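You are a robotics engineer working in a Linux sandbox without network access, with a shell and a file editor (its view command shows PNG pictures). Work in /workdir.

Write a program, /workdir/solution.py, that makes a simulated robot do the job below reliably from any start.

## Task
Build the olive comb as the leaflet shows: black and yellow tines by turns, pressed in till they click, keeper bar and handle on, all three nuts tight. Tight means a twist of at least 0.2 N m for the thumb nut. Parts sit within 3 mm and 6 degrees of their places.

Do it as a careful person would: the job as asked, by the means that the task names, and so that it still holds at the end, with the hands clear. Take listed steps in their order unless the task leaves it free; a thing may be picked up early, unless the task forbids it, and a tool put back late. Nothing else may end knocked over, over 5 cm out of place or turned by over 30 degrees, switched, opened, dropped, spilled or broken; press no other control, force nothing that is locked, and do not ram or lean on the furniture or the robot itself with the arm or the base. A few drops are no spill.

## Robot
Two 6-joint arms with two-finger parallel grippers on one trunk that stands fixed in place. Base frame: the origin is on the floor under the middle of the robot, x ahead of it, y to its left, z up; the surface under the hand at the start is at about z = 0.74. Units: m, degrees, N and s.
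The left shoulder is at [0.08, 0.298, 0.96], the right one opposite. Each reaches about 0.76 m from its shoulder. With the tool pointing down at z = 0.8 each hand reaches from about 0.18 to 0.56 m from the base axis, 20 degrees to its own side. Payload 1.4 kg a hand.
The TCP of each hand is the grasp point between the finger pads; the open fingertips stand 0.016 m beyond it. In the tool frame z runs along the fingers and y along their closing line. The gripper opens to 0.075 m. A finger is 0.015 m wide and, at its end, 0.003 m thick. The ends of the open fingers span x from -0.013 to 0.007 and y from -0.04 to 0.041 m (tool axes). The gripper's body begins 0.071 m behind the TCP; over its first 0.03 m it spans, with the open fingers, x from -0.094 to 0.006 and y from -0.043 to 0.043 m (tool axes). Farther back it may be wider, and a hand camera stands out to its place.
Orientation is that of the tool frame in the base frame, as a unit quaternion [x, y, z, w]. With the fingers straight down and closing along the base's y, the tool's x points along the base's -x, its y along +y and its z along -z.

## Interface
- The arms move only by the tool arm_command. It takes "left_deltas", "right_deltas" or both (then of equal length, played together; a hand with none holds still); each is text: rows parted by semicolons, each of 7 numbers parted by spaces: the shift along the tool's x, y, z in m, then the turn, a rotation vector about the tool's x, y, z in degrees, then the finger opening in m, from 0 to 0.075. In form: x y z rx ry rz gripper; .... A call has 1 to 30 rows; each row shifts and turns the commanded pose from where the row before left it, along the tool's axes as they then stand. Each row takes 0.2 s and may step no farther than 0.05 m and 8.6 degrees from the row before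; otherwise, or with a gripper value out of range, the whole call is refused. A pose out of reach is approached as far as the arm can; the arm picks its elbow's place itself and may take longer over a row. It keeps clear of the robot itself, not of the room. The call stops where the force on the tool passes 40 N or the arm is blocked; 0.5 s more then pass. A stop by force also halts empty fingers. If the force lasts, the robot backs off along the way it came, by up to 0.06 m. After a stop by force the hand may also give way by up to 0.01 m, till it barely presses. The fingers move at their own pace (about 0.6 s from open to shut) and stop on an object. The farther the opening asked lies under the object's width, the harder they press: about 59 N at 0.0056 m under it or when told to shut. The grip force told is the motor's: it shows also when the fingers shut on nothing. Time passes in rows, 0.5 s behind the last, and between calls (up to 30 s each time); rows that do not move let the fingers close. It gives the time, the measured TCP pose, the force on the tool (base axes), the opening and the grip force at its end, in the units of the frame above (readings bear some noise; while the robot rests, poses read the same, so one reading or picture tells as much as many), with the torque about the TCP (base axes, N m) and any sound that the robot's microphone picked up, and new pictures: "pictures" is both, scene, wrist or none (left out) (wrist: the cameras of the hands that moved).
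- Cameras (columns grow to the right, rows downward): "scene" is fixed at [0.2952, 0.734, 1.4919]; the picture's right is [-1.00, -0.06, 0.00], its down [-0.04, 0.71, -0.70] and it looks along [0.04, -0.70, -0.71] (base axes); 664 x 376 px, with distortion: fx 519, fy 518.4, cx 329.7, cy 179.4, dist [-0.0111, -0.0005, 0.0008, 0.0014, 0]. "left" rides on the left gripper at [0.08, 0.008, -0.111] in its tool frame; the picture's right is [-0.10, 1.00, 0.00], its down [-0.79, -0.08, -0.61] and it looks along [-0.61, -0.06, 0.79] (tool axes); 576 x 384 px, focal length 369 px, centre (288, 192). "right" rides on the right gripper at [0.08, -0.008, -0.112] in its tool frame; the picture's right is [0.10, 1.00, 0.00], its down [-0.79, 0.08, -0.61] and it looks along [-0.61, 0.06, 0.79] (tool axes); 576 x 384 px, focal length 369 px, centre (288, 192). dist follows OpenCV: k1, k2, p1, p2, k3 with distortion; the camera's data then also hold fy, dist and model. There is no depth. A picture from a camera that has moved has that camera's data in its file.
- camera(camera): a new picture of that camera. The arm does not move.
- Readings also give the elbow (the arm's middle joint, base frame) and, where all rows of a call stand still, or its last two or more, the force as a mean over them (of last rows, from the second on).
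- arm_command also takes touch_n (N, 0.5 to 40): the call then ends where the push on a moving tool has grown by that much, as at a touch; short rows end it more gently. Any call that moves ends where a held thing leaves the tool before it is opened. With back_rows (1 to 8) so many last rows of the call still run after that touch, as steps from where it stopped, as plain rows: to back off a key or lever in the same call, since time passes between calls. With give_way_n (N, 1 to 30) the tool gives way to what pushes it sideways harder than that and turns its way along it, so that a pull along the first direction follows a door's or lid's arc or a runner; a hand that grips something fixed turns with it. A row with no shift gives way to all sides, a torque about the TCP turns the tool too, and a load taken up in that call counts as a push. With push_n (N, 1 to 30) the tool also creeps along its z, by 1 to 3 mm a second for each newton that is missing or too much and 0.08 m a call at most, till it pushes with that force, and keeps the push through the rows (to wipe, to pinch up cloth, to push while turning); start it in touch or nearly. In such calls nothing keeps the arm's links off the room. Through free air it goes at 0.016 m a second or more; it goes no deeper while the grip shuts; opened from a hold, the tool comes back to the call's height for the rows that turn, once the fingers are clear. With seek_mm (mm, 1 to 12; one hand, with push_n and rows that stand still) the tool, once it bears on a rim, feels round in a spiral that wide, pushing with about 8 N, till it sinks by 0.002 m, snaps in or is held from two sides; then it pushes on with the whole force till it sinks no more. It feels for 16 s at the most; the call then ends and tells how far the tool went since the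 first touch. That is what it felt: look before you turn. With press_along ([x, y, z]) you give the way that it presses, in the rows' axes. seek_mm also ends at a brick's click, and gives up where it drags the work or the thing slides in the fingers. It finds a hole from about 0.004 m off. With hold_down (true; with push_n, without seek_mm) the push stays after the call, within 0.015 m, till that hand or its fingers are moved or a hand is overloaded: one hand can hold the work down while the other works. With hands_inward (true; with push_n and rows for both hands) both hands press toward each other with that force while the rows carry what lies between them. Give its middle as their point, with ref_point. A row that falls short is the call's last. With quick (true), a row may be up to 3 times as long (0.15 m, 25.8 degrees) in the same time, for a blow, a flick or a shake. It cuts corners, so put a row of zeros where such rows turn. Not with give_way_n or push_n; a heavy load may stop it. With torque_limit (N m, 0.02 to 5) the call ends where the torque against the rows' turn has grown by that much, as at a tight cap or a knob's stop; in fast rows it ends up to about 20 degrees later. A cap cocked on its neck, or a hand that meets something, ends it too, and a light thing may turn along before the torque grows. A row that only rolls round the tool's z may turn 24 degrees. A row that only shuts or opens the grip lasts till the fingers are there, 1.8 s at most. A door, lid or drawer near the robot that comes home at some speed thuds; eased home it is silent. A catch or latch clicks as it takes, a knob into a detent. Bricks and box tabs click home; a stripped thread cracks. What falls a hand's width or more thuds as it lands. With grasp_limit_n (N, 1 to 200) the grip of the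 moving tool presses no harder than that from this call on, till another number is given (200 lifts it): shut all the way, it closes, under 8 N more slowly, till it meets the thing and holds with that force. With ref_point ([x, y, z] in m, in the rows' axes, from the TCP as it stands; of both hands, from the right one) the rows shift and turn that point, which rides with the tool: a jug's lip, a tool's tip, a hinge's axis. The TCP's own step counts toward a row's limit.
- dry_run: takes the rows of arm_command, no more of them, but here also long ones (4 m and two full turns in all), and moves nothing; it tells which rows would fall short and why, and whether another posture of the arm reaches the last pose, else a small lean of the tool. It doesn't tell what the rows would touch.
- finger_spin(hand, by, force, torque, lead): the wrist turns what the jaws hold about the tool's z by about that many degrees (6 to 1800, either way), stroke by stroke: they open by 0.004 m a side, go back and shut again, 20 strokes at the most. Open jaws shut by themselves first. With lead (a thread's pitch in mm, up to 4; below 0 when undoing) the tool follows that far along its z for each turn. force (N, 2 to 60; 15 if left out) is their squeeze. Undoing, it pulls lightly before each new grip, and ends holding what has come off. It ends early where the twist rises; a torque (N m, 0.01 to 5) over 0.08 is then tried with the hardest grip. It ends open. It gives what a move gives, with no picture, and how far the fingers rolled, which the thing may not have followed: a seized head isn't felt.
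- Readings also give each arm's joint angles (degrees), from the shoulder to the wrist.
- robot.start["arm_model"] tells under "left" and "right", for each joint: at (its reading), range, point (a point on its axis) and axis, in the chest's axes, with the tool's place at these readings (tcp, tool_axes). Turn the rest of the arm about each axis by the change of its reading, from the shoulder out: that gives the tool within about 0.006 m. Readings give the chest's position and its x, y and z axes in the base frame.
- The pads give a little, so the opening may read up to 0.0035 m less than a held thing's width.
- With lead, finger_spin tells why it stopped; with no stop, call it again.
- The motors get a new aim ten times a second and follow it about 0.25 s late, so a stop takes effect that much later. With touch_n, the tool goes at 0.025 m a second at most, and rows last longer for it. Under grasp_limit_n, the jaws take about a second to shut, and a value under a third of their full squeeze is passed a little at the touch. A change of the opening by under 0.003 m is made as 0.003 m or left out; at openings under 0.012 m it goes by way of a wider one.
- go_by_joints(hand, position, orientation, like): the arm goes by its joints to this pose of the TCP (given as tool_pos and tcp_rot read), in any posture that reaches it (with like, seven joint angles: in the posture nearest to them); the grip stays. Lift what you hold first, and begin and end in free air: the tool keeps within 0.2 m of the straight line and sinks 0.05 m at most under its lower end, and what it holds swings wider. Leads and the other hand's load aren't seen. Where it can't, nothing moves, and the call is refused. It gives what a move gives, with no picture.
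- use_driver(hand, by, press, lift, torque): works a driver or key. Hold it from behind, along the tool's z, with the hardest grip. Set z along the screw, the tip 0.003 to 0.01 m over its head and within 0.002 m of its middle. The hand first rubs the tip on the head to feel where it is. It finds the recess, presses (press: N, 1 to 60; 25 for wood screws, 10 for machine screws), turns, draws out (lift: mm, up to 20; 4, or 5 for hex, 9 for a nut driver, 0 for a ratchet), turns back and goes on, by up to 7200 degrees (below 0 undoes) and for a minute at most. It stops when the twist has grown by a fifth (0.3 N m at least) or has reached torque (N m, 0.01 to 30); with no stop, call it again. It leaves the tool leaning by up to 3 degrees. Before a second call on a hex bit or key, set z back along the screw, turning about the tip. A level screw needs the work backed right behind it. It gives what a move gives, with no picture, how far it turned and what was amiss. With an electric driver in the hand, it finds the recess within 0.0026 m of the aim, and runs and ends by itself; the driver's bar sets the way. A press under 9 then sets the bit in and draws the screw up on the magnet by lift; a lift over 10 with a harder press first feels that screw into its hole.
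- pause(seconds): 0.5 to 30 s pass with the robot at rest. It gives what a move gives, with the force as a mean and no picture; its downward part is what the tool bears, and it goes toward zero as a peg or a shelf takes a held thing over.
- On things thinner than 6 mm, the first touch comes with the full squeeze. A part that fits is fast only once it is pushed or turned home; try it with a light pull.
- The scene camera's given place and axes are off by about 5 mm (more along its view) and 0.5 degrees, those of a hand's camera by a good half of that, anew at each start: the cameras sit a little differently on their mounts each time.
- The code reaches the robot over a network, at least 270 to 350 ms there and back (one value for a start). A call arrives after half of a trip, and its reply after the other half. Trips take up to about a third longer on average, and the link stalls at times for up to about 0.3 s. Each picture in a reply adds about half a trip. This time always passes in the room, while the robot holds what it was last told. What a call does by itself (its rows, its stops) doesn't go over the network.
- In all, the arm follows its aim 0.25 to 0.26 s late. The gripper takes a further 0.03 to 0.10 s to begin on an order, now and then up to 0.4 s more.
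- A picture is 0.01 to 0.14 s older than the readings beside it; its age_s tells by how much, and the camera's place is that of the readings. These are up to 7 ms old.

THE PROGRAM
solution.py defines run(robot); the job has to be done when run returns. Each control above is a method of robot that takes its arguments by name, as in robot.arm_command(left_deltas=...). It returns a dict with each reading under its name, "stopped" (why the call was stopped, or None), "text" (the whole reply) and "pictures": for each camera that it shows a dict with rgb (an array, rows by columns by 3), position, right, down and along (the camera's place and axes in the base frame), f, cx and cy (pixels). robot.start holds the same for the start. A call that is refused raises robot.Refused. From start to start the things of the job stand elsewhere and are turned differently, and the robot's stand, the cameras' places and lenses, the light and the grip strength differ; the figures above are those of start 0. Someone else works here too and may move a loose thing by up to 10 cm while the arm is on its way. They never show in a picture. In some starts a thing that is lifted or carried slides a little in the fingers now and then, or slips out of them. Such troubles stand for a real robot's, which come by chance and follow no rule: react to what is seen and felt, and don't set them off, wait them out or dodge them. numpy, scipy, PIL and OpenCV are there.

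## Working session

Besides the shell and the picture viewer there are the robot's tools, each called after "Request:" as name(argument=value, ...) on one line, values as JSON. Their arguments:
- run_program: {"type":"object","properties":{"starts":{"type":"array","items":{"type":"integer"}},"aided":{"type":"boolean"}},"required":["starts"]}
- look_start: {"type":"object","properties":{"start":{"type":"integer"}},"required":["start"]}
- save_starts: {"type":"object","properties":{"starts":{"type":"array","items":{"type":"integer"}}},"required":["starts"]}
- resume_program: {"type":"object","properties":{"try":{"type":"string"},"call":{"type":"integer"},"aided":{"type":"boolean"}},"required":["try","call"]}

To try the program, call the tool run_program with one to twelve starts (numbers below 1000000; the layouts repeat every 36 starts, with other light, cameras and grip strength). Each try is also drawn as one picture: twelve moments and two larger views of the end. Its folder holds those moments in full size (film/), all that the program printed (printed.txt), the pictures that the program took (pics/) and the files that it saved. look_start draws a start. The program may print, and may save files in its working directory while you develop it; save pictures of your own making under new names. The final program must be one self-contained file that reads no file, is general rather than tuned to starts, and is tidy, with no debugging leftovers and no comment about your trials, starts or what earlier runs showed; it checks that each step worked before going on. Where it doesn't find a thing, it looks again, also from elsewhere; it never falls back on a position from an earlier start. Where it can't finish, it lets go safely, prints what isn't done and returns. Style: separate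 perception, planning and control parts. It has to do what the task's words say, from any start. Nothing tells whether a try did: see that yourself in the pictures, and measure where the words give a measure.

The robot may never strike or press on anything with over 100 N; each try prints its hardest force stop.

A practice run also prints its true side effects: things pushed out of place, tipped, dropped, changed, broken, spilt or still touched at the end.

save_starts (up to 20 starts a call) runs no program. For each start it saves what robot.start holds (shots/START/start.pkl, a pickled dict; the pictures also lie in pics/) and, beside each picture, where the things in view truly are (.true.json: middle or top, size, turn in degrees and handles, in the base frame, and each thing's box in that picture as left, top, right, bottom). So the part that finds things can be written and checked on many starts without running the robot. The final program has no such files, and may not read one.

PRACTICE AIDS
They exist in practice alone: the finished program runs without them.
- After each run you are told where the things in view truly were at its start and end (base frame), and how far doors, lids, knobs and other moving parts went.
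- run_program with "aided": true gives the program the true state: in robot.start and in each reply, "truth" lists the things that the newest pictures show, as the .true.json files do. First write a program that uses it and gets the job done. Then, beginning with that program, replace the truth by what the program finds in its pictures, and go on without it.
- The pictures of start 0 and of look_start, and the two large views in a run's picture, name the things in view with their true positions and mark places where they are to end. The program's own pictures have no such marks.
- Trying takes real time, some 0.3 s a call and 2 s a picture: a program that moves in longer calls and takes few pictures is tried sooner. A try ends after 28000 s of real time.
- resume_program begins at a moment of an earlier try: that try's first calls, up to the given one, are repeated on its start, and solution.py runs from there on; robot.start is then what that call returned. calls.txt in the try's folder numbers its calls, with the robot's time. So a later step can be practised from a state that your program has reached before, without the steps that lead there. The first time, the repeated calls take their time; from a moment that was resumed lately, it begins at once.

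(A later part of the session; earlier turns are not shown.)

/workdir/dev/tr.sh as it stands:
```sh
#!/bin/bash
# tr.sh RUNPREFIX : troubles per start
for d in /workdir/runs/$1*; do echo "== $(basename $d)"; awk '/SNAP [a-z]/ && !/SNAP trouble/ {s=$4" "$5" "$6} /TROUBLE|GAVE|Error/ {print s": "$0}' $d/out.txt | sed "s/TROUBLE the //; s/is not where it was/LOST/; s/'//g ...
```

Request:
run_program(starts=[380,382,385,386,387,390,393,395], aided=true)

```text
start 380: the program ran to its end; ended at 2516 s after 1063 calls; force stops 0; side effects: none; picture: runs/045_start380/film.png
truly, at the start (base frame, m): comb head middle [0.634, -0.019, 0.767], turned -86.0 degrees; keeper bar middle [0.387, -0.301, 0.746], turned -77.0 degrees; comb handle middle [0.483, -0.203, 0.753], turned -6.0 degrees; long tine middle [0.496, 0.373, 0.794], turned -109.0 degrees; long tine middle [0.484, 0.339, 0.794], turned -109.0 degrees; long tine middle [0.473, 0.305, 0.794], turned -109.0 degrees; long tine middle [0.461, 0.271, 0.794], turned -109.0 degrees; long tine middle [0.449, 0.237, 0.794], turned -109.0 degrees; long tine middle [0.438, 0.203, 0.794], turned -109.0 degrees; short tine middle [0.445, 0.371, 0.783], turned -109.0 degrees; short tine middle [0.433, 0.337, 0.783], turned -109.0 degrees; short tine middle [0.421, 0.303, 0.783], turned -109.0 degrees; short tine middle [0.41, 0.269, 0.783], turned -109.0 degrees; short tine middle [0.398, 0.235, 0.783], turned -109.0 degrees; thumb nut middle [0.597, -0.267, 0.748], turned 1.0 degrees; thumb nut middle [0.613, -0.327, 0.748], turned 144.0 degrees
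truly, at the end (base frame, m): comb head middle [0.421, 0.045, 0.767], turned -129.0 degrees; keeper bar middle [0.448, 0.024, 0.774], turned 51.0 degrees; comb handle middle [0.346, 0.106, 0.753], turned -129.0 degrees; long tine middle [0.496, 0.373, 0.794], turned -109.0 degrees; long tine middle [0.484, 0.339, 0.794], turned -109.0 degrees; long tine middle [0.473, 0.305, 0.794], turned -109.0 degrees; long tine middle [0.461, 0.271, 0.794], turned -109.0 degrees; long tine middle [0.449, 0.237, 0.794], turned -109.0 degrees; long tine middle [0.438, 0.203, 0.794], turned -109.0 degrees; short tine middle [0.445, 0.371, 0.783], turned -109.0 degrees; short tine middle [0.433, 0.337, 0.783], turned -109.0 degrees; short tine middle [0.421, 0.303, 0.783], turned -109.0 degrees; short tine middle [0.41, 0.269, 0.783], turned -109.0 degrees; short tine middle [0.398, 0.235, 0.783], turned -109.0 degrees; thumb nut middle [0.357, -0.087, 0.789], turned -25.0 degrees; thumb nut middle [0.399, 0.063, 0.767], turned 159.0 degrees
done

start 382: the program ran to its end; ended at 2466 s after 1038 calls; force stops 0; side effects: none; picture: runs/045_start382/film.png
truly, at the start (base frame, m): comb head middle [0.614, -0.029, 0.767], turned -103.0 degrees; keeper bar middle [0.339, -0.249, 0.746], turned -91.0 degrees; comb handle middle [0.443, -0.13, 0.753], turned 144.0 degrees; long tine middle [0.531, 0.403, 0.794], turned -79.0 degrees; long tine middle [0.538, 0.368, 0.794], turned -79.0 degrees; long tine middle [0.545, 0.332, 0.794], turned -79.0 degrees; long tine middle [0.551, 0.297, 0.794], turned -79.0 degrees; long tine middle [0.558, 0.262, 0.794], turned -79.0 degrees; long tine middle [0.565, 0.226, 0.794], turned -79.0 degrees; short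 tine middle [0.487, 0.377, 0.783], turned -79.0 degrees; short tine middle [0.494, 0.341, 0.783], turned -79.0 degrees; short tine middle [0.501, 0.306, 0.783], turned -79.0 degrees; short tine middle [0.507, 0.27, 0.783], turned -79.0 degrees; short tine middle [0.514, 0.235, 0.783], turned -79.0 degrees; thumb nut middle [0.502, -0.264, 0.748], turned -65.0 degrees; thumb nut middle [0.577, -0.349, 0.748], turned 169.0 degrees
truly, at the end (base frame, m): comb head middle [0.398, -0.002, 0.767], turned -128.0 degrees; keeper bar middle [0.425, -0.022, 0.774], turned -128.0 degrees; comb handle middle [0.32, 0.057, 0.753], turned -127.0 degrees; long tine middle [0.531, 0.403, 0.794], turned -79.0 degrees; long tine middle [0.538, 0.368, 0.794], turned -79.0 degrees; long tine middle [0.545, 0.332, 0.794], turned -79.0 degrees; long tine middle [0.551, 0.297, 0.794], turned -79.0 degrees; long tine middle [0.558, 0.262, 0.794], turned -79.0 degrees; long tine middle [0.565, 0.226, 0.794], turned -79.0 degrees; short tine middle [0.487, 0.377, 0.783], turned -79.0 degrees; short tine middle [0.494, 0.341, 0.783], turned -79.0 degrees; short tine middle [0.501, 0.306, 0.783], turned -79.0 degrees; short tine middle [0.507, 0.27, 0.783], turned -79.0 degrees; short tine middle [0.514, 0.235, 0.783], turned -79.0 degrees; thumb nut middle [0.336, -0.135, 0.789], turned -130.0 degrees; thumb nut middle [0.376, 0.016, 0.767], turned -157.0 degrees
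GAVE UP the head is not where it was

start 385: the program ran to its end; ended at 2715 s after 1153 calls; force stops 0; side effects: none; picture: runs/045_start385/film.png
truly, at the start (base frame, m): comb head middle [0.44, 0.18, 0.767], turned -96.0 degrees; keeper bar middle [0.272, -0.183, 0.746], turned 96.0 degrees; comb handle middle [0.419, -0.19, 0.753], turned -37.0 degrees; long tine middle [0.332, 0.286, 0.794], turned -91.0 degrees; long tine middle [0.331, 0.25, 0.794], turned -91.0 degrees; long tine middle [0.33, 0.214, 0.794], turned -91.0 degrees; long tine middle [0.329, 0.178, 0.794], turned -91.0 degrees; long tine middle [0.328, 0.142, 0.794], turned -91.0 degrees; long tine middle [0.328, 0.106, 0.794], turned -91.0 degrees; short tine middle [0.283, 0.269, 0.783], turned -91.0 degrees; short tine middle [0.283, 0.233, 0.783], turned -91.0 degrees; short tine middle [0.282, 0.197, 0.783], turned -91.0 degrees; short tine middle [0.281, 0.161, 0.783], turned -91.0 degrees; short tine middle [0.28, 0.125, 0.783], turned -91.0 degrees; thumb nut middle [0.521, -0.228, 0.748], turned 59.0 degrees; thumb nut middle [0.498, -0.326, 0.748], turned 70.0 degrees
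truly, at the end (base frame, m): comb head middle [0.38, -0.03, 0.767], turned -122.0 degrees; keeper bar middle [0.408, -0.048, 0.774], turned -122.0 degrees; comb handle middle [0.299, 0.021, 0.753], turned -123.0 degrees; long tine middle [0.332, 0.286, 0.794], turned -91.0 degrees; long tine middle [0.331, 0.25, 0.794], turned -91.0 degrees; long tine middle [0.33, 0.214, 0.794], turned -91.0 degrees; long tine middle [0.329, 0.178, 0.794], turned -91.0 degrees; long tine middle [0.328, 0.142, 0.794], turned -91.0 degrees; long tine middle [0.328, 0.106, 0.794], turned -91.0 degrees; short tine middle [0.283, 0.269, 0.783], turned -91.0 degrees; short tine middle [0.283, 0.233, 0.783], turned -91.0 degrees; short tine middle [0.282, 0.197, 0.783], turned -91.0 degrees; short tine middle [0.281, 0.161, 0.783], turned -91.0 degrees; short tine middle [0.28, 0.125, 0.783], turned -91.0 degrees; thumb nut middle [0.332, -0.17, 0.789], turned 27.0 degrees; thumb nut middle [0.356, -0.016, 0.767], turned 75.0 degrees
done

start 386: the program ran to its end; ended at 3065 s after 1342 calls; force stops 1, the hardest at 40 N; side effects: none; picture: runs/045_start386/film.png
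truly, at the start (base frame, m): comb head middle [0.555, 0.036, 0.767], turned -92.0 degrees; keeper bar middle [0.36, -0.223, 0.746], turned 84.0 degrees; comb handle middle [0.503, -0.222, 0.753], turned -127.0 degrees; long tine middle [0.395, 0.342, 0.794], turned -79.0 degrees; long tine middle [0.402, 0.307, 0.794], turned -79.0 degrees; long tine middle [0.409, 0.271, 0.794], turned -79.0 degrees; long tine middle [0.415, 0.236, 0.794], turned -79.0 degrees; long tine middle [0.422, 0.201, 0.794], turned -79.0 degrees; long tine middle [0.429, 0.165, 0.794], turned -79.0 degrees; short tine middle [0.351, 0.315, 0.783], turned -79.0 degrees; short tine middle [0.358, 0.28, 0.783], turned -79.0 degrees; short tine middle [0.365, 0.244, 0.783], turned -79.0 degrees; short tine middle [0.372, 0.209, 0.783], turned -79.0 degrees; short tine middle [0.379, 0.174, 0.783], turned -79.0 degrees; thumb nut middle [0.772, -0.157, 0.748], turned 81.0 degrees; thumb nut middle [0.695, -0.149, 0.748], turned -40.0 degrees
truly, at the end (base frame, m): comb head middle [0.409, -0.008, 0.767], turned -134.0 degrees; keeper bar middle [0.434, -0.032, 0.774], turned 46.0 degrees; comb handle middle [0.338, 0.059, 0.753], turned -132.0 degrees; long tine middle [0.395, 0.342, 0.794], turned -79.0 degrees; long tine middle [0.402, 0.307, 0.794], turned -79.0 degrees; long tine middle [0.409, 0.271, 0.794], turned -79.0 degrees; long tine middle [0.415, 0.236, 0.794], turned -79.0 degrees; long tine middle [0.422, 0.201, 0.794], turned -79.0 degrees; long tine middle [0.429, 0.165, 0.794], turned -79.0 degrees; short tine middle [0.351, 0.315, 0.783], turned -79.0 degrees; short tine middle [0.358, 0.28, 0.783], turned -79.0 degrees; short tine middle [0.365, 0.244, 0.783],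 turned -79.0 degrees; short tine middle [0.372, 0.209, 0.783], turned -79.0 degrees; short tine middle [0.379, 0.174, 0.783], turned -79.0 degrees; thumb nut middle [0.389, 0.012, 0.767], turned 79.0 degrees; thumb nut middle [0.334, -0.134, 0.789], turned -112.0 degrees
done

start 387: the program ran to its end; ended at 2516 s after 1051 calls; force stops 0; side effects: none; picture: runs/045_start387/film.png
truly, at the start (base frame, m): comb head middle [0.405, 0.119, 0.767], turned 176.0 degrees; keeper bar middle [0.239, -0.129, 0.746], turned -78.0 degrees; comb handle middle [0.333, -0.054, 0.753], turned -174.0 degrees; long tine middle [0.499, 0.462, 0.794], turned -111.0 degrees; long tine middle [0.485, 0.429, 0.794], turned -111.0 degrees; long tine middle [0.472, 0.395, 0.794], turned -111.0 degrees; long tine middle [0.459, 0.362, 0.794], turned -111.0 degrees; long tine middle [0.446, 0.328, 0.794], turned -111.0 degrees; long tine middle [0.433, 0.295, 0.794], turned -111.0 degrees; short tine middle [0.447, 0.463, 0.783], turned -111.0 degrees; short tine middle [0.434, 0.43, 0.783], turned -111.0 degrees; short tine middle [0.421, 0.396, 0.783], turned -111.0 degrees; short tine middle [0.408, 0.362, 0.783], turned -111.0 degrees; short tine middle [0.395, 0.329, 0.783], turned -111.0 degrees; thumb nut middle [0.563, -0.148, 0.748], turned 12.0 degrees; thumb nut middle [0.457, -0.13, 0.748], turned -1.0 degrees
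truly, at the end (base frame, m): comb head middle [0.45, 0.105, 0.767], turned -128.0 degrees; keeper bar middle [0.476, 0.084, 0.774], turned -128.0 degrees; comb handle middle [0.373, 0.163, 0.753], turned -127.0 degrees; long tine middle [0.499, 0.462, 0.794], turned -111.0 degrees; long tine middle [0.485, 0.429, 0.794], turned -111.0 degrees; long tine middle [0.472, 0.395, 0.794], turned -111.0 degrees; long tine middle [0.459, 0.362, 0.794], turned -111.0 degrees; long tine middle [0.446, 0.328, 0.794], turned -111.0 degrees; long tine middle [0.433, 0.295, 0.794], turned -111.0 degrees; short tine middle [0.447, 0.463, 0.783], turned -111.0 degrees; short tine middle [0.434, 0.43, 0.783], turned -111.0 degrees; short tine middle [0.421, 0.396, 0.783], turned -111.0 degrees; short tine middle [0.408, 0.362, 0.783], turned -111.0 degrees; short tine middle [0.395, 0.329, 0.783], turned -111.0 degrees; thumb nut middle [0.428, 0.122, 0.767], turned -34.0 degrees; thumb nut middle [0.388, -0.029, 0.789], turned -84.0 degrees
GAVE UP the head is not where it was

start 390: the program ran to its end; ended at 2220 s after 893 calls; force stops 0; side effects: none; picture: runs/045_start390/film.png
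truly, at the start (base frame, m): comb head middle [0.622, -0.013, 0.767], turned -85.0 degrees; keeper bar middle [0.397, -0.354, 0.746], turned -102.0 degrees; comb handle middle [0.478, -0.24, 0.753], turned -2.0 degrees; long tine middle [0.511, 0.334, 0.794], turned -94.0 degrees; long tine middle [0.508, 0.298, 0.794], turned -94.0 degrees; long tine middle [0.506, 0.262, 0.794], turned -94.0 degrees; long tine middle [0.503, 0.226, 0.794], turned -94.0 degrees; long tine middle [0.5, 0.19, 0.794], turned -94.0 degrees; long tine middle [0.498, 0.154, 0.794], turned -94.0 degrees; short tine middle [0.462, 0.32, 0.783], turned -94.0 degrees; short tine middle [0.459, 0.284, 0.783], turned -94.0 degrees; short tine middle [0.457, 0.248, 0.783], turned -94.0 degrees; short tine middle [0.454, 0.212, 0.783], turned -94.0 degrees; short tine middle [0.451, 0.176, 0.783], turned -94.0 degrees; thumb nut middle [0.735, -0.31, 0.748], turned -98.0 degrees; thumb nut middle [0.626, -0.217, 0.748], turned 51.0 degrees
truly, at the end (base frame, m): comb head middle [0.402, -0.123, 0.767], turned -99.0 degrees; keeper bar middle [0.436, -0.129, 0.774], turned -99.0 degrees; comb handle middle [0.308, -0.109, 0.753], turned -99.0 degrees; long tine middle [0.511, 0.334, 0.794], turned -94.0 degrees; long tine middle [0.508, 0.298, 0.794], turned -94.0 degrees; long tine middle [0.506, 0.262, 0.794], turned -94.0 degrees; long tine middle [0.503, 0.226, 0.794], turned -94.0 degrees; long tine middle [0.5, 0.19, 0.794], turned -94.0 degrees; long tine middle [0.498, 0.154, 0.794], turned -94.0 degrees; short tine middle [0.457, 0.248, 0.783], turned -94.0 degrees; short tine middle [0.454, 0.212, 0.783], turned -94.0 degrees; short tine middle [0.451, 0.176, 0.783], turned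 -94.0 degrees; thumb nut middle [0.374, -0.119, 0.767], turned -98.0 degrees; thumb nut middle [0.413, -0.27, 0.789], turned -30.0 degrees; thumb nut middle [0.458, 0.013, 0.789], turned 138.0 degrees
GAVE UP the head is not where it was

start 393: the program ran to its end; ended at 1817 s after 726 calls; force stops 0; side effects: none; picture: runs/045_start393/film.png
truly, at the start (base frame, m): comb head middle [0.621, 0.222, 0.767], turned 80.0 degrees; keeper bar middle [0.363, -0.139, 0.746], turned -81.0 degrees; comb handle middle [0.564, -0.064, 0.753], turned -9.0 degrees; long tine middle [0.455, 0.464, 0.794], turned -82.0 degrees; long tine middle [0.46, 0.429, 0.794], turned -82.0 degrees; long tine middle [0.466, 0.393, 0.794], turned -82.0 degrees; long tine middle [0.471, 0.357, 0.794], turned -82.0 degrees; long tine middle [0.476, 0.322, 0.794], turned -82.0 degrees; long tine middle [0.481, 0.286, 0.794], turned -82.0 degrees; short tine middle [0.41, 0.439, 0.783], turned -82.0 degrees; short tine middle [0.416, 0.404, 0.783], turned -82.0 degrees; short tine middle [0.421, 0.368, 0.783], turned -82.0 degrees; short tine middle [0.426, 0.333, 0.783], turned -82.0 degrees; short tine middle [0.431, 0.297, 0.783], turned -82.0 degrees; thumb nut middle [0.513, -0.204, 0.748], turned -123.0 degrees; thumb nut middle [0.679, -0.214, 0.748], turned -22.0 degrees
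truly, at the end (base frame, m): comb head middle [0.397, 0.125, 0.767], turned 116.0 degrees; keeper bar middle [0.368, 0.11, 0.774], turned -64.0 degrees; comb handle middle [0.485, 0.167, 0.753], turned 115.0 degrees; long tine middle [0.455, 0.464, 0.794], turned -82.0 degrees; long tine middle [0.46, 0.429, 0.794], turned -82.0 degrees; long tine middle [0.466, 0.393, 0.794], turned -82.0 degrees; long tine middle [0.471, 0.357, 0.794], turned -82.0 degrees; long tine middle [0.476, 0.322, 0.794], turned -82.0 degrees; long tine middle [0.481, 0.286, 0.794], turned -82.0 degrees; short tine middle [0.41, 0.439, 0.783], turned -82.0 degrees; short tine middle [0.416, 0.404, 0.783], turned -82.0 degrees; short tine middle [0.421, 0.368, 0.783], turned -82.0 degrees; short tine middle [0.426, 0.333, 0.783], turned -82.0 degrees; short tine middle [0.431, 0.297, 0.783], turned -82.0 degrees; thumb nut middle [0.303, 0.238, 0.789], turned -74.0 degrees; thumb nut middle [0.423, 0.138, 0.767], turned -15.0 degrees
GAVE UP the head is not where it was

start 395: the program ran to its end; ended at 2617 s after 1085 calls; force stops 0; side effects: none; picture: runs/045_start395/film.png
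truly, at the start (base frame, m): comb head middle [0.515, 0.126, 0.767], turned -89.0 degrees; keeper bar middle [0.324, -0.133, 0.746], turned 95.0 degrees; comb handle middle [0.386, -0.132, 0.753], turned 4.0 degrees; long tine middle [0.355, 0.422, 0.794], turned -79.0 degrees; long tine middle [0.362, 0.387, 0.794], turned -79.0 degrees; long tine middle [0.369, 0.352, 0.794], turned -79.0 degrees; long tine middle [0.376, 0.317, 0.794], turned -79.0 degrees; long tine middle [0.383, 0.281, 0.794], turned -79.0 degrees; long tine middle [0.39, 0.246, 0.794], turned -79.0 degrees; short tine middle [0.311, 0.395, 0.783], turned -79.0 degrees; short tine middle [0.318, 0.36, 0.783], turned -79.0 degrees; short tine middle [0.326, 0.325, 0.783], turned -79.0 degrees; short tine middle [0.333, 0.289, 0.783], turned -79.0 degrees; short tine middle [0.34, 0.254, 0.783], turned -79.0 degrees; thumb nut middle [0.449, -0.127, 0.748], turned 166.0 degrees; thumb nut middle [0.472, -0.22, 0.748], turned 175.0 degrees
truly, at the end (base frame, m): comb head middle [0.442, 0.117, 0.767], turned -106.0 degrees; keeper bar middle [0.474, 0.106, 0.774], turned 73.0 degrees; comb handle middle [0.35, 0.143, 0.753], turned -106.0 degrees; long tine middle [0.355, 0.422, 0.794], turned -79.0 degrees; long tine middle [0.362, 0.387, 0.794], turned -79.0 degrees; long tine middle [0.369, 0.352, 0.794], turned -79.0 degrees; long tine middle [0.376, 0.317, 0.794], turned -79.0 degrees; long tine middle [0.383, 0.281, 0.794], turned -79.0 degrees; long tine middle [0.39, 0.246, 0.794], turned -79.0 degrees; short tine middle [0.311, 0.395, 0.783], turned -79.0 degrees; short tine middle [0.318, 0.36, 0.783], turned -79.0 degrees; short tine middle [0.326, 0.325, 0.783], turned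 -79.0 degrees; short tine middle [0.333, 0.289, 0.783], turned -79.0 degrees; short tine middle [0.34, 0.254, 0.783], turned -79.0 degrees; thumb nut middle [0.435, -0.03, 0.789], turned 83.0 degrees; thumb nut middle [0.415, 0.125, 0.767], turned -175.0 degrees
done
```

```bash
cd /workdir && cat > dev/st.py <<'E'
# wrings: lean:nut degrees/head degrees/reading
import sys,glob,re
for d in sorted(glob.glob(f'/workdir/runs/{sys.argv[1]}*')):
    print('\n==',d.split('start')[1],end='')
    for l in open(d+'/out.txt'):
        t=l.split()
        if 'SNAP nut' in l: print('\n',t[0][1:],end=' ')
        if 'TROUBLE' in l: print('!'+t[0][1:],end=' ')
        if 'torque grew' in l: print('S',end=' ')
        if '> move head' in l: print('MOVE',end=' ')
        if 'WRUNG' in l: print('L%s:%s%s/%d'%(t[6],t[8],'h'+t[10] if t[10] not in('0','-0') else '',float(t[12])*100),end=' ')
        if 'COMBO' in l: print('\n  ',t[0][1:],*t[3:],end=' > ')
        if ' EXP ' in l: print(('L%s:'%t[6] if t[5]=='1' else '')+'%s%s/%d'%(t[8],'h'+t[9] if t[9] not in('0','-0') else '',abs(float(t[10]))*100),end=' ')
print()
E
python dev/st.py 045
```

```text
== 380MOVE 
 88 S L0:20/45 L0:25h-1/25 L0:22/35 L0:22h-1/46 
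 252 S L10:nan/50 L10:nan/31 L10:nan/44 L10:nan/52 
 440 S L0:20/35 L0:8/55 L0:5/34 L0:3/28 L0:2/24 L0:2/31 L0:2/38 -3/56 -23/33 -27/10 
   703 0 6 8 from -11 > L0:24/32 L0:14/45 L0:7/28 L0:2/37 -20/36 -27/16 
   767 30 25 8 from -11 > L10:25/32 L10:19/49 L10:3/48 L10:2/47 -7/23 -18/30 -24/11 
   850 10 6 8 from -11 > L10:24h-1/41 L10:21/51 L10:2/48 L10:1/45 -7/27 -18/31 -25/9 
   929 48 25 8 from -13 > L53:29/28 L53:17/31 L53:4/42 L53:2/42 -3/43 -4/27 -19/25 -26/13 
   1021 0 25 0 from -13 > L0:25/37 L0:14h-1/56 L0:3h-1/46 L0:2h-1/42 
== 382MOVE !71 !75 
 126 S L0:23h-1/44 L0:28/26 L0:25/37 L0:22h-1/46 
 295 S L10:nan/24 L10:nan/39 L10:nan/47 L10:nan/59 
 488 S L0:25/41 L0:9h-1/27 L0:5/31 L0:3/39 -2/48 -24/37 -27/19 
   766 30 6 8 from -11 > L20:26/36 L20:14/52 L20:11/39 L20:1/41 -2/45 -2/38 -2/26 -13/34 -27/17 
   866 10 25 8 from -5 > L10:27/28 L10:14h-1/35 L10:3/45 L10:2h-1/46 -2/49 -2/36 -3/32 -12/35 -26h1/16 
   975 30 25 16 from -4 > L20:24h-1/45 L20:10/53 L20:9/48 L20:4/47 -27/25 
== 385MOVE 
 80 S L0:25/50 L0:25h-1/24 L0:26/36 L0:16h-1/43 
 243 S L0:nan/24 L0:nanh-1/33 L0:nan/38 L0:nan/54 
 424 S L0:24/41 L0:4h-1/40 L0:3/25 L0:1/28 L0:2/32 L0:2/34 -3/52 -4/46 -16/32 -28/16 
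   750 30 6 8 from -15 > L10:27/24 L10:15/25 L10:4/28 L10:1/25 -5/38 -16h1/28 -28/14 
   830 10 25 8 from -17 > L10:18h-1/28 L10:20/28 L10:12/34 L10:3/43 -3/46 -2/48 -4/36 -16h1/28 -27/16 
   935 30 25 16 from -16 > L10:18/26 L10:20/34 L10:11h-1/60 L10:2/21 -2h1/50 -3/43 -4/27 -16/30 
   1034 30 25 0 from 10 > L10:8h-2/31 L10:9h-2/28 L10:3h-1/31 L20:2h-2/37 -18/38 -21/16 
   1104 20 25 8 from -7 > L20:23/30 L20:12/50 L20:4/39 L20:3/31 
== 386MOVE 
 155 S L0:19h-1/45 L0:25/26 L0:24/31 L0:16/40 
 318 S L10:nan/46 L10:nanh-1/33 L10:nan/42 L10:nan/50 
 517 S L0:18/37 L0:20/56 L0:2/53 L0:2/41 -2/35 -2/26 -2/27 -12/32 -27/15 
   776 0 6 8 from -3 > L0:21/46 L0:17/51 L0:2/55 L0:1/54 -2/25 -10h1/37 -26h1/18 
   857 30 25 8 from 0 > L30:25h-1/54 L30:22h-1/75 L30:11h-1/48 L30:2h-1/42 -1h1/20 -2/31 -3/32 -2/43 -3/56 -3/49 -2/48 -2/38 -2/35 
   1013 10 6 8 from 40 > L10:3/51 L10:1/53 L10:2/59 L10:0h-1/56 -2h1/47 -2/38 -2/36 -2/28 -3/28 -11/35 -27/15 
   1141 48 25 8 from -3 > L30:24h-1/44 L30:24h-1/69 L30:14h-1/40 L30:2h-1/45 -2/19 -2/34 -3/36 -2/39 -2/47 -3/56 -3/51 -2/46 -2/28 
   1302 0 25 0 from 40 > L0:2h-1/42 L0:2/45 L0:1h-1/38 L0:2/37 
== 387MOVE 
 145 S L0:23/39 L0:16h-1/56 L0:26/26 L0:25h-1/36 
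 313 S L10:27/38 L10:27/33 L10:26/45 L10:25/63 
 501 S L0:25/45 L0:18h-1/74 L0:4h-1/77 L0:4h-1/60 -8/52 -26/39 -28/15 
   735 30 6 8 from -11 > L30:27h-1/28 L30:25h-1/45 L30:9/55 L30:5h-2/47 -2/36 -2/33 -3/47 -12/52 -23/28 -28/14 
   858 10 25 8 from -15 > L10:27/27 L10:23h-1/47 L10:18h-2/62 L10:3h-1/50 -2/41 -3/39 -2h1/44 -4/46 -9/56 -22/38 -28/14 
   991 30 25 16 from -14 > L30:27/21 L30:27/40 L30:11h-1/60 L30:16/56 
== 390MOVE 
 119 !123 S L0:24/53 L0:16h-1/77 L0:4h-2/43 L0:9h-2/57 
 303 S L10:27/35 L10:24h-1/35 L10:20/44 L10:24/56 !486 
 510 S L0:26/51 L0:20h-1/65 L0:4/60 L0:13h-4/101 -22h1/67 -26/26 -27/10 
   753 30 6 8 from -12 > L20:27/44 L20:21/53 L20:13/82 L20:16h-3/104 -3h1/71 -21/78 -25/34 -27/12 
   841 10 25 8 from -11 > L10:27/67 L10:22h-1/62 L10:10/61 L10:17h-3/102 
== 393MOVE 
 123 S L0:15/36 L0:24/24 L0:22/28 L0:18/45 
 291 S L10:nan/25 L10:nan/36 L10:nan/41 L10:nan/54 
 488 S L10:24/39 L10:4/33 L10:3/30 L10:1h-1/30 L10:2/31 L10:2/36 -5h9/143 
== 395MOVE !102 
 142 S L0:24h-1/44 L0:26/24 L0:25/41 L0:20/44 
 310 S L0:nanh-1/22 L0:nan/34 L0:nan/41 L0:nan/47 !481 !491 !520 
 531 S L0:18h1/37 L0:14h-1/50 L0:4/39 L0:3/32 -4/30 -18/30 -24/7 
   768 0 6 8 from -7 > L0:25/33 L0:15/51 L0:3/38 L0:2/34 -17h1/35 -27/6 
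   833 30 25 8 from -6 > L20:17/41 L20:19h-1/48 L20:4/47 L20:3/44 -17/31 -25h1/16 
   900 10 6 8 from -5 > L10:26/27 L10:16h-1/41 L10:2/47 L10:2/49 -20h1/31 -25/11 
   971 48 25 8 from -4 > L20:25/37 L20:9/47 L20:5/39 L20:2h-1/42 -17h1/33 -26/10 
   1041 0 25 0 from -6 > L0:25/33 L0:10h-2/48 L0:3/46 L0:2h-1/55 
```

```bash
cd /workdir && sh dev/tr.sh 045 | cut -c1-200; grep -h "TEXT" runs/045_start386/out.txt | grep -v "torque grew" | cut -c1-250; for s in 380 382 385 386 387 390 393 395; do echo $s $(grep POST runs/045_start$s/out.txt | awk 'NR%6==0' | sed 's/ *POST//; s/room.*//; s/  */ /g; s/^\[\([0-9]*\) [0-9]*\]/\1/; s/\.[0-9]*//g; s/eft//; s/ight//' | tr '\n' ' '); done
```

```text
== 045_start380
== 045_start382
bar  : [71 186] bar LOST [fit, take, reach_for, make_sure, glance]
bar  : [75 207] bar LOST [fit, take, reach_for, make_sure, glance]
tight  : [1036 2453] GAVE UP the head LOST
== 045_start385
== 045_start386
== 045_start387
tight  : [1049 2504] GAVE UP the head LOST
== 045_start390
nut 2 : [123 290] nut 2 LOST [fit, take, reach_for, glance]
handle  : [486 1239] handle LOST [fit, insert, travel, follow, play, mind_load]
tight  : [891 2208] GAVE UP the head LOST
== 045_start393
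tight  : [724 1805] GAVE UP the head LOST
== 045_start395
bar  : [102 234] bar LOST [fit, insert, travel, follow, play, mind_load]
handle  : [481 1233] handle LOST [arrange, move, take, reach_for, make_sure, glance]
handle  : [491 1272] handle LOST [arrange, move, take, reach_for]
handle  : [520 1363] head LOST [fit, insert, make_sure, glance]
[1105 2565]   TEXT stopped in row 1 (left hand): the force on the tool passed its limit at 40 N (the readings are from after the stop); the commanded pose is now the measured one 
380 208 l [-4 0 -3] [2, -0, 11] 317 r [-0 -0 -0] [0, 0, 3] 409 r [-0 1 -1] [-0, 0, 1] 560 r [ 0 -0 0] [-0, -0, 3] 632 r [ 0 0 -0] [-1, 1, 1] 707 r [-0 -0 -2] [1, 0, 1] 773 r [-0 -0 -2] [1, 1, 1] 843 r [-0 -0 -2] [-0, 0, 1] 911 r [-0 -0 -2] [0, 1, 1] 981 r [-3 1 -2] [-2, 0, 2] 1046 r [-1 1 -2] [-1, -0, 2]
382 251 l [-2 -0 -4] [-1, 1, 10] 369 r [-1 -0 -2] [0, 0, 0] 458 r [-1 0 -2] [0, 0, 0] 609 r [-0 -0 -0] [-1, -0, 0] 705 r [-0 -0 -0] [0, 0, 2] 782 r [-1 -1 -2] [-1, -0, 2] 847 r [-2 -1 -2] [0, -0, 1] 917 r [-2 -0 -2] [-0, 0, 1] 989 r [-2 -0 -2] [0, 1, 2]
385 199 l [-1 0 -4] [3, -2, 9] 307 r [-0 -0 -1] [1, 1, 0] 393 r [-0 1 -2] [-0, 1, 1] 546 r [-0 0 -0] [0, 0, 3] 641 r [0 0 0 ] [0, 1, 2] 719 r [-0 -0 -2] [2, -0, 0] 787 r [-0 -1 -2] [1, 0, 1] 858 r [-1 -0 -2] [0, -0, 1] 928 r [-1 -0 -2] [-0, 0, 2] 1004 r [-2 -0 -3 ] [-1, -0, 1] 1070 r [ 0 3 -2] [0, 0, 1] 1143 r [-0 1 -2] [0, 1, 1]
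386 274 l [-0 -0 -3] [1, -0, 9] 390 r [-1 -0 -1] [1, 0, 2] 487 r [-0 0 -1] [-0, 0, 1] 638 r [-0 0 0 ] [0, -0, 3] 720 r [-1 -0 -1] [-1, -0, 3] 795 r [-1 -0 -1] [-3, -1, 3] 862 r [-1 0 -2 ] [-1, -0, 3] 934 r [-2 2 -2 ] [-0, 0, 0] 1006 r [-1 2 -2] [0, -0, 2] 1074 r [-2 2 -2] [-0, -0, 1] 1146 r [-2 1 -2] [-1, 0, 2] 1217 r [-2 0 -2] [-1, 0, 1] 1295 r [-2 -0 -2] [1, 1, 0]
387 268 l [-1 0 -4 ] [2, -1, 9] 385 r [-0 -0 -2] [-0, 0, 1] 474 r [-1 0 -3 ] [-0, -0, 1] 622 r [-0 -0 -2] [0, 0, 2] 706 r [ 0 -0 -1] [-0, 0, 2] 777 r [ 0 0 -2 ] [-1, 1, 2] 851 r [-0 2 -2] [0, 1, 1] 924 r [ 0 3 -2] [1, 2, -0] 996 r [ 0 2 -2] [-1, 0, 2]
390 259 l [-1 0 -3] [0, -1, 10] 369 r [ 0 0 -0] [0, 0, 4] 466 r [-1 0 -0] [-0, -0, 3] 637 l [ 0 -0 0] [0, -0, 2] 722 l [-1 -1 -0] [2, -1, 3] 788 l [-0 -0 -1] [0, -0, 3] 856 l [-0 -2 -1] [-0, -1, 2]
393 246 r [-4 -1 -4] [0, 1, 11] 362 l [-2 0 -2] [-0, -0, -0] 455 l [-1 0 -2] [-0, 0, 1] 614 r [-0 -0 -1] [-0, -0, 4] 688 r [-1 -0 -1] [-1, -0, 2]
395 262 l [-1 0 -3] [-0, 0, 10] 374 r [-1 -1 -5 ] [0, -0, 0] 465 r [-5 -2 -6] [-3, -1, 0] 656 r [-0 -0 -1 ] [-1, -0, 3] 738 r [-0 0 -1] [-0, -0, 2] 804 r [-0 -0 -1] [-0, -0, 3] 870 r [-0 0 -1] [-0, 0, 2] 940 r [-0 0 -1] [-0, -0, 2] 1012 r [-0 0 -1] [-0, -0, 3] 1076 r [ 0 2 -2] [0, 0, 3]
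```

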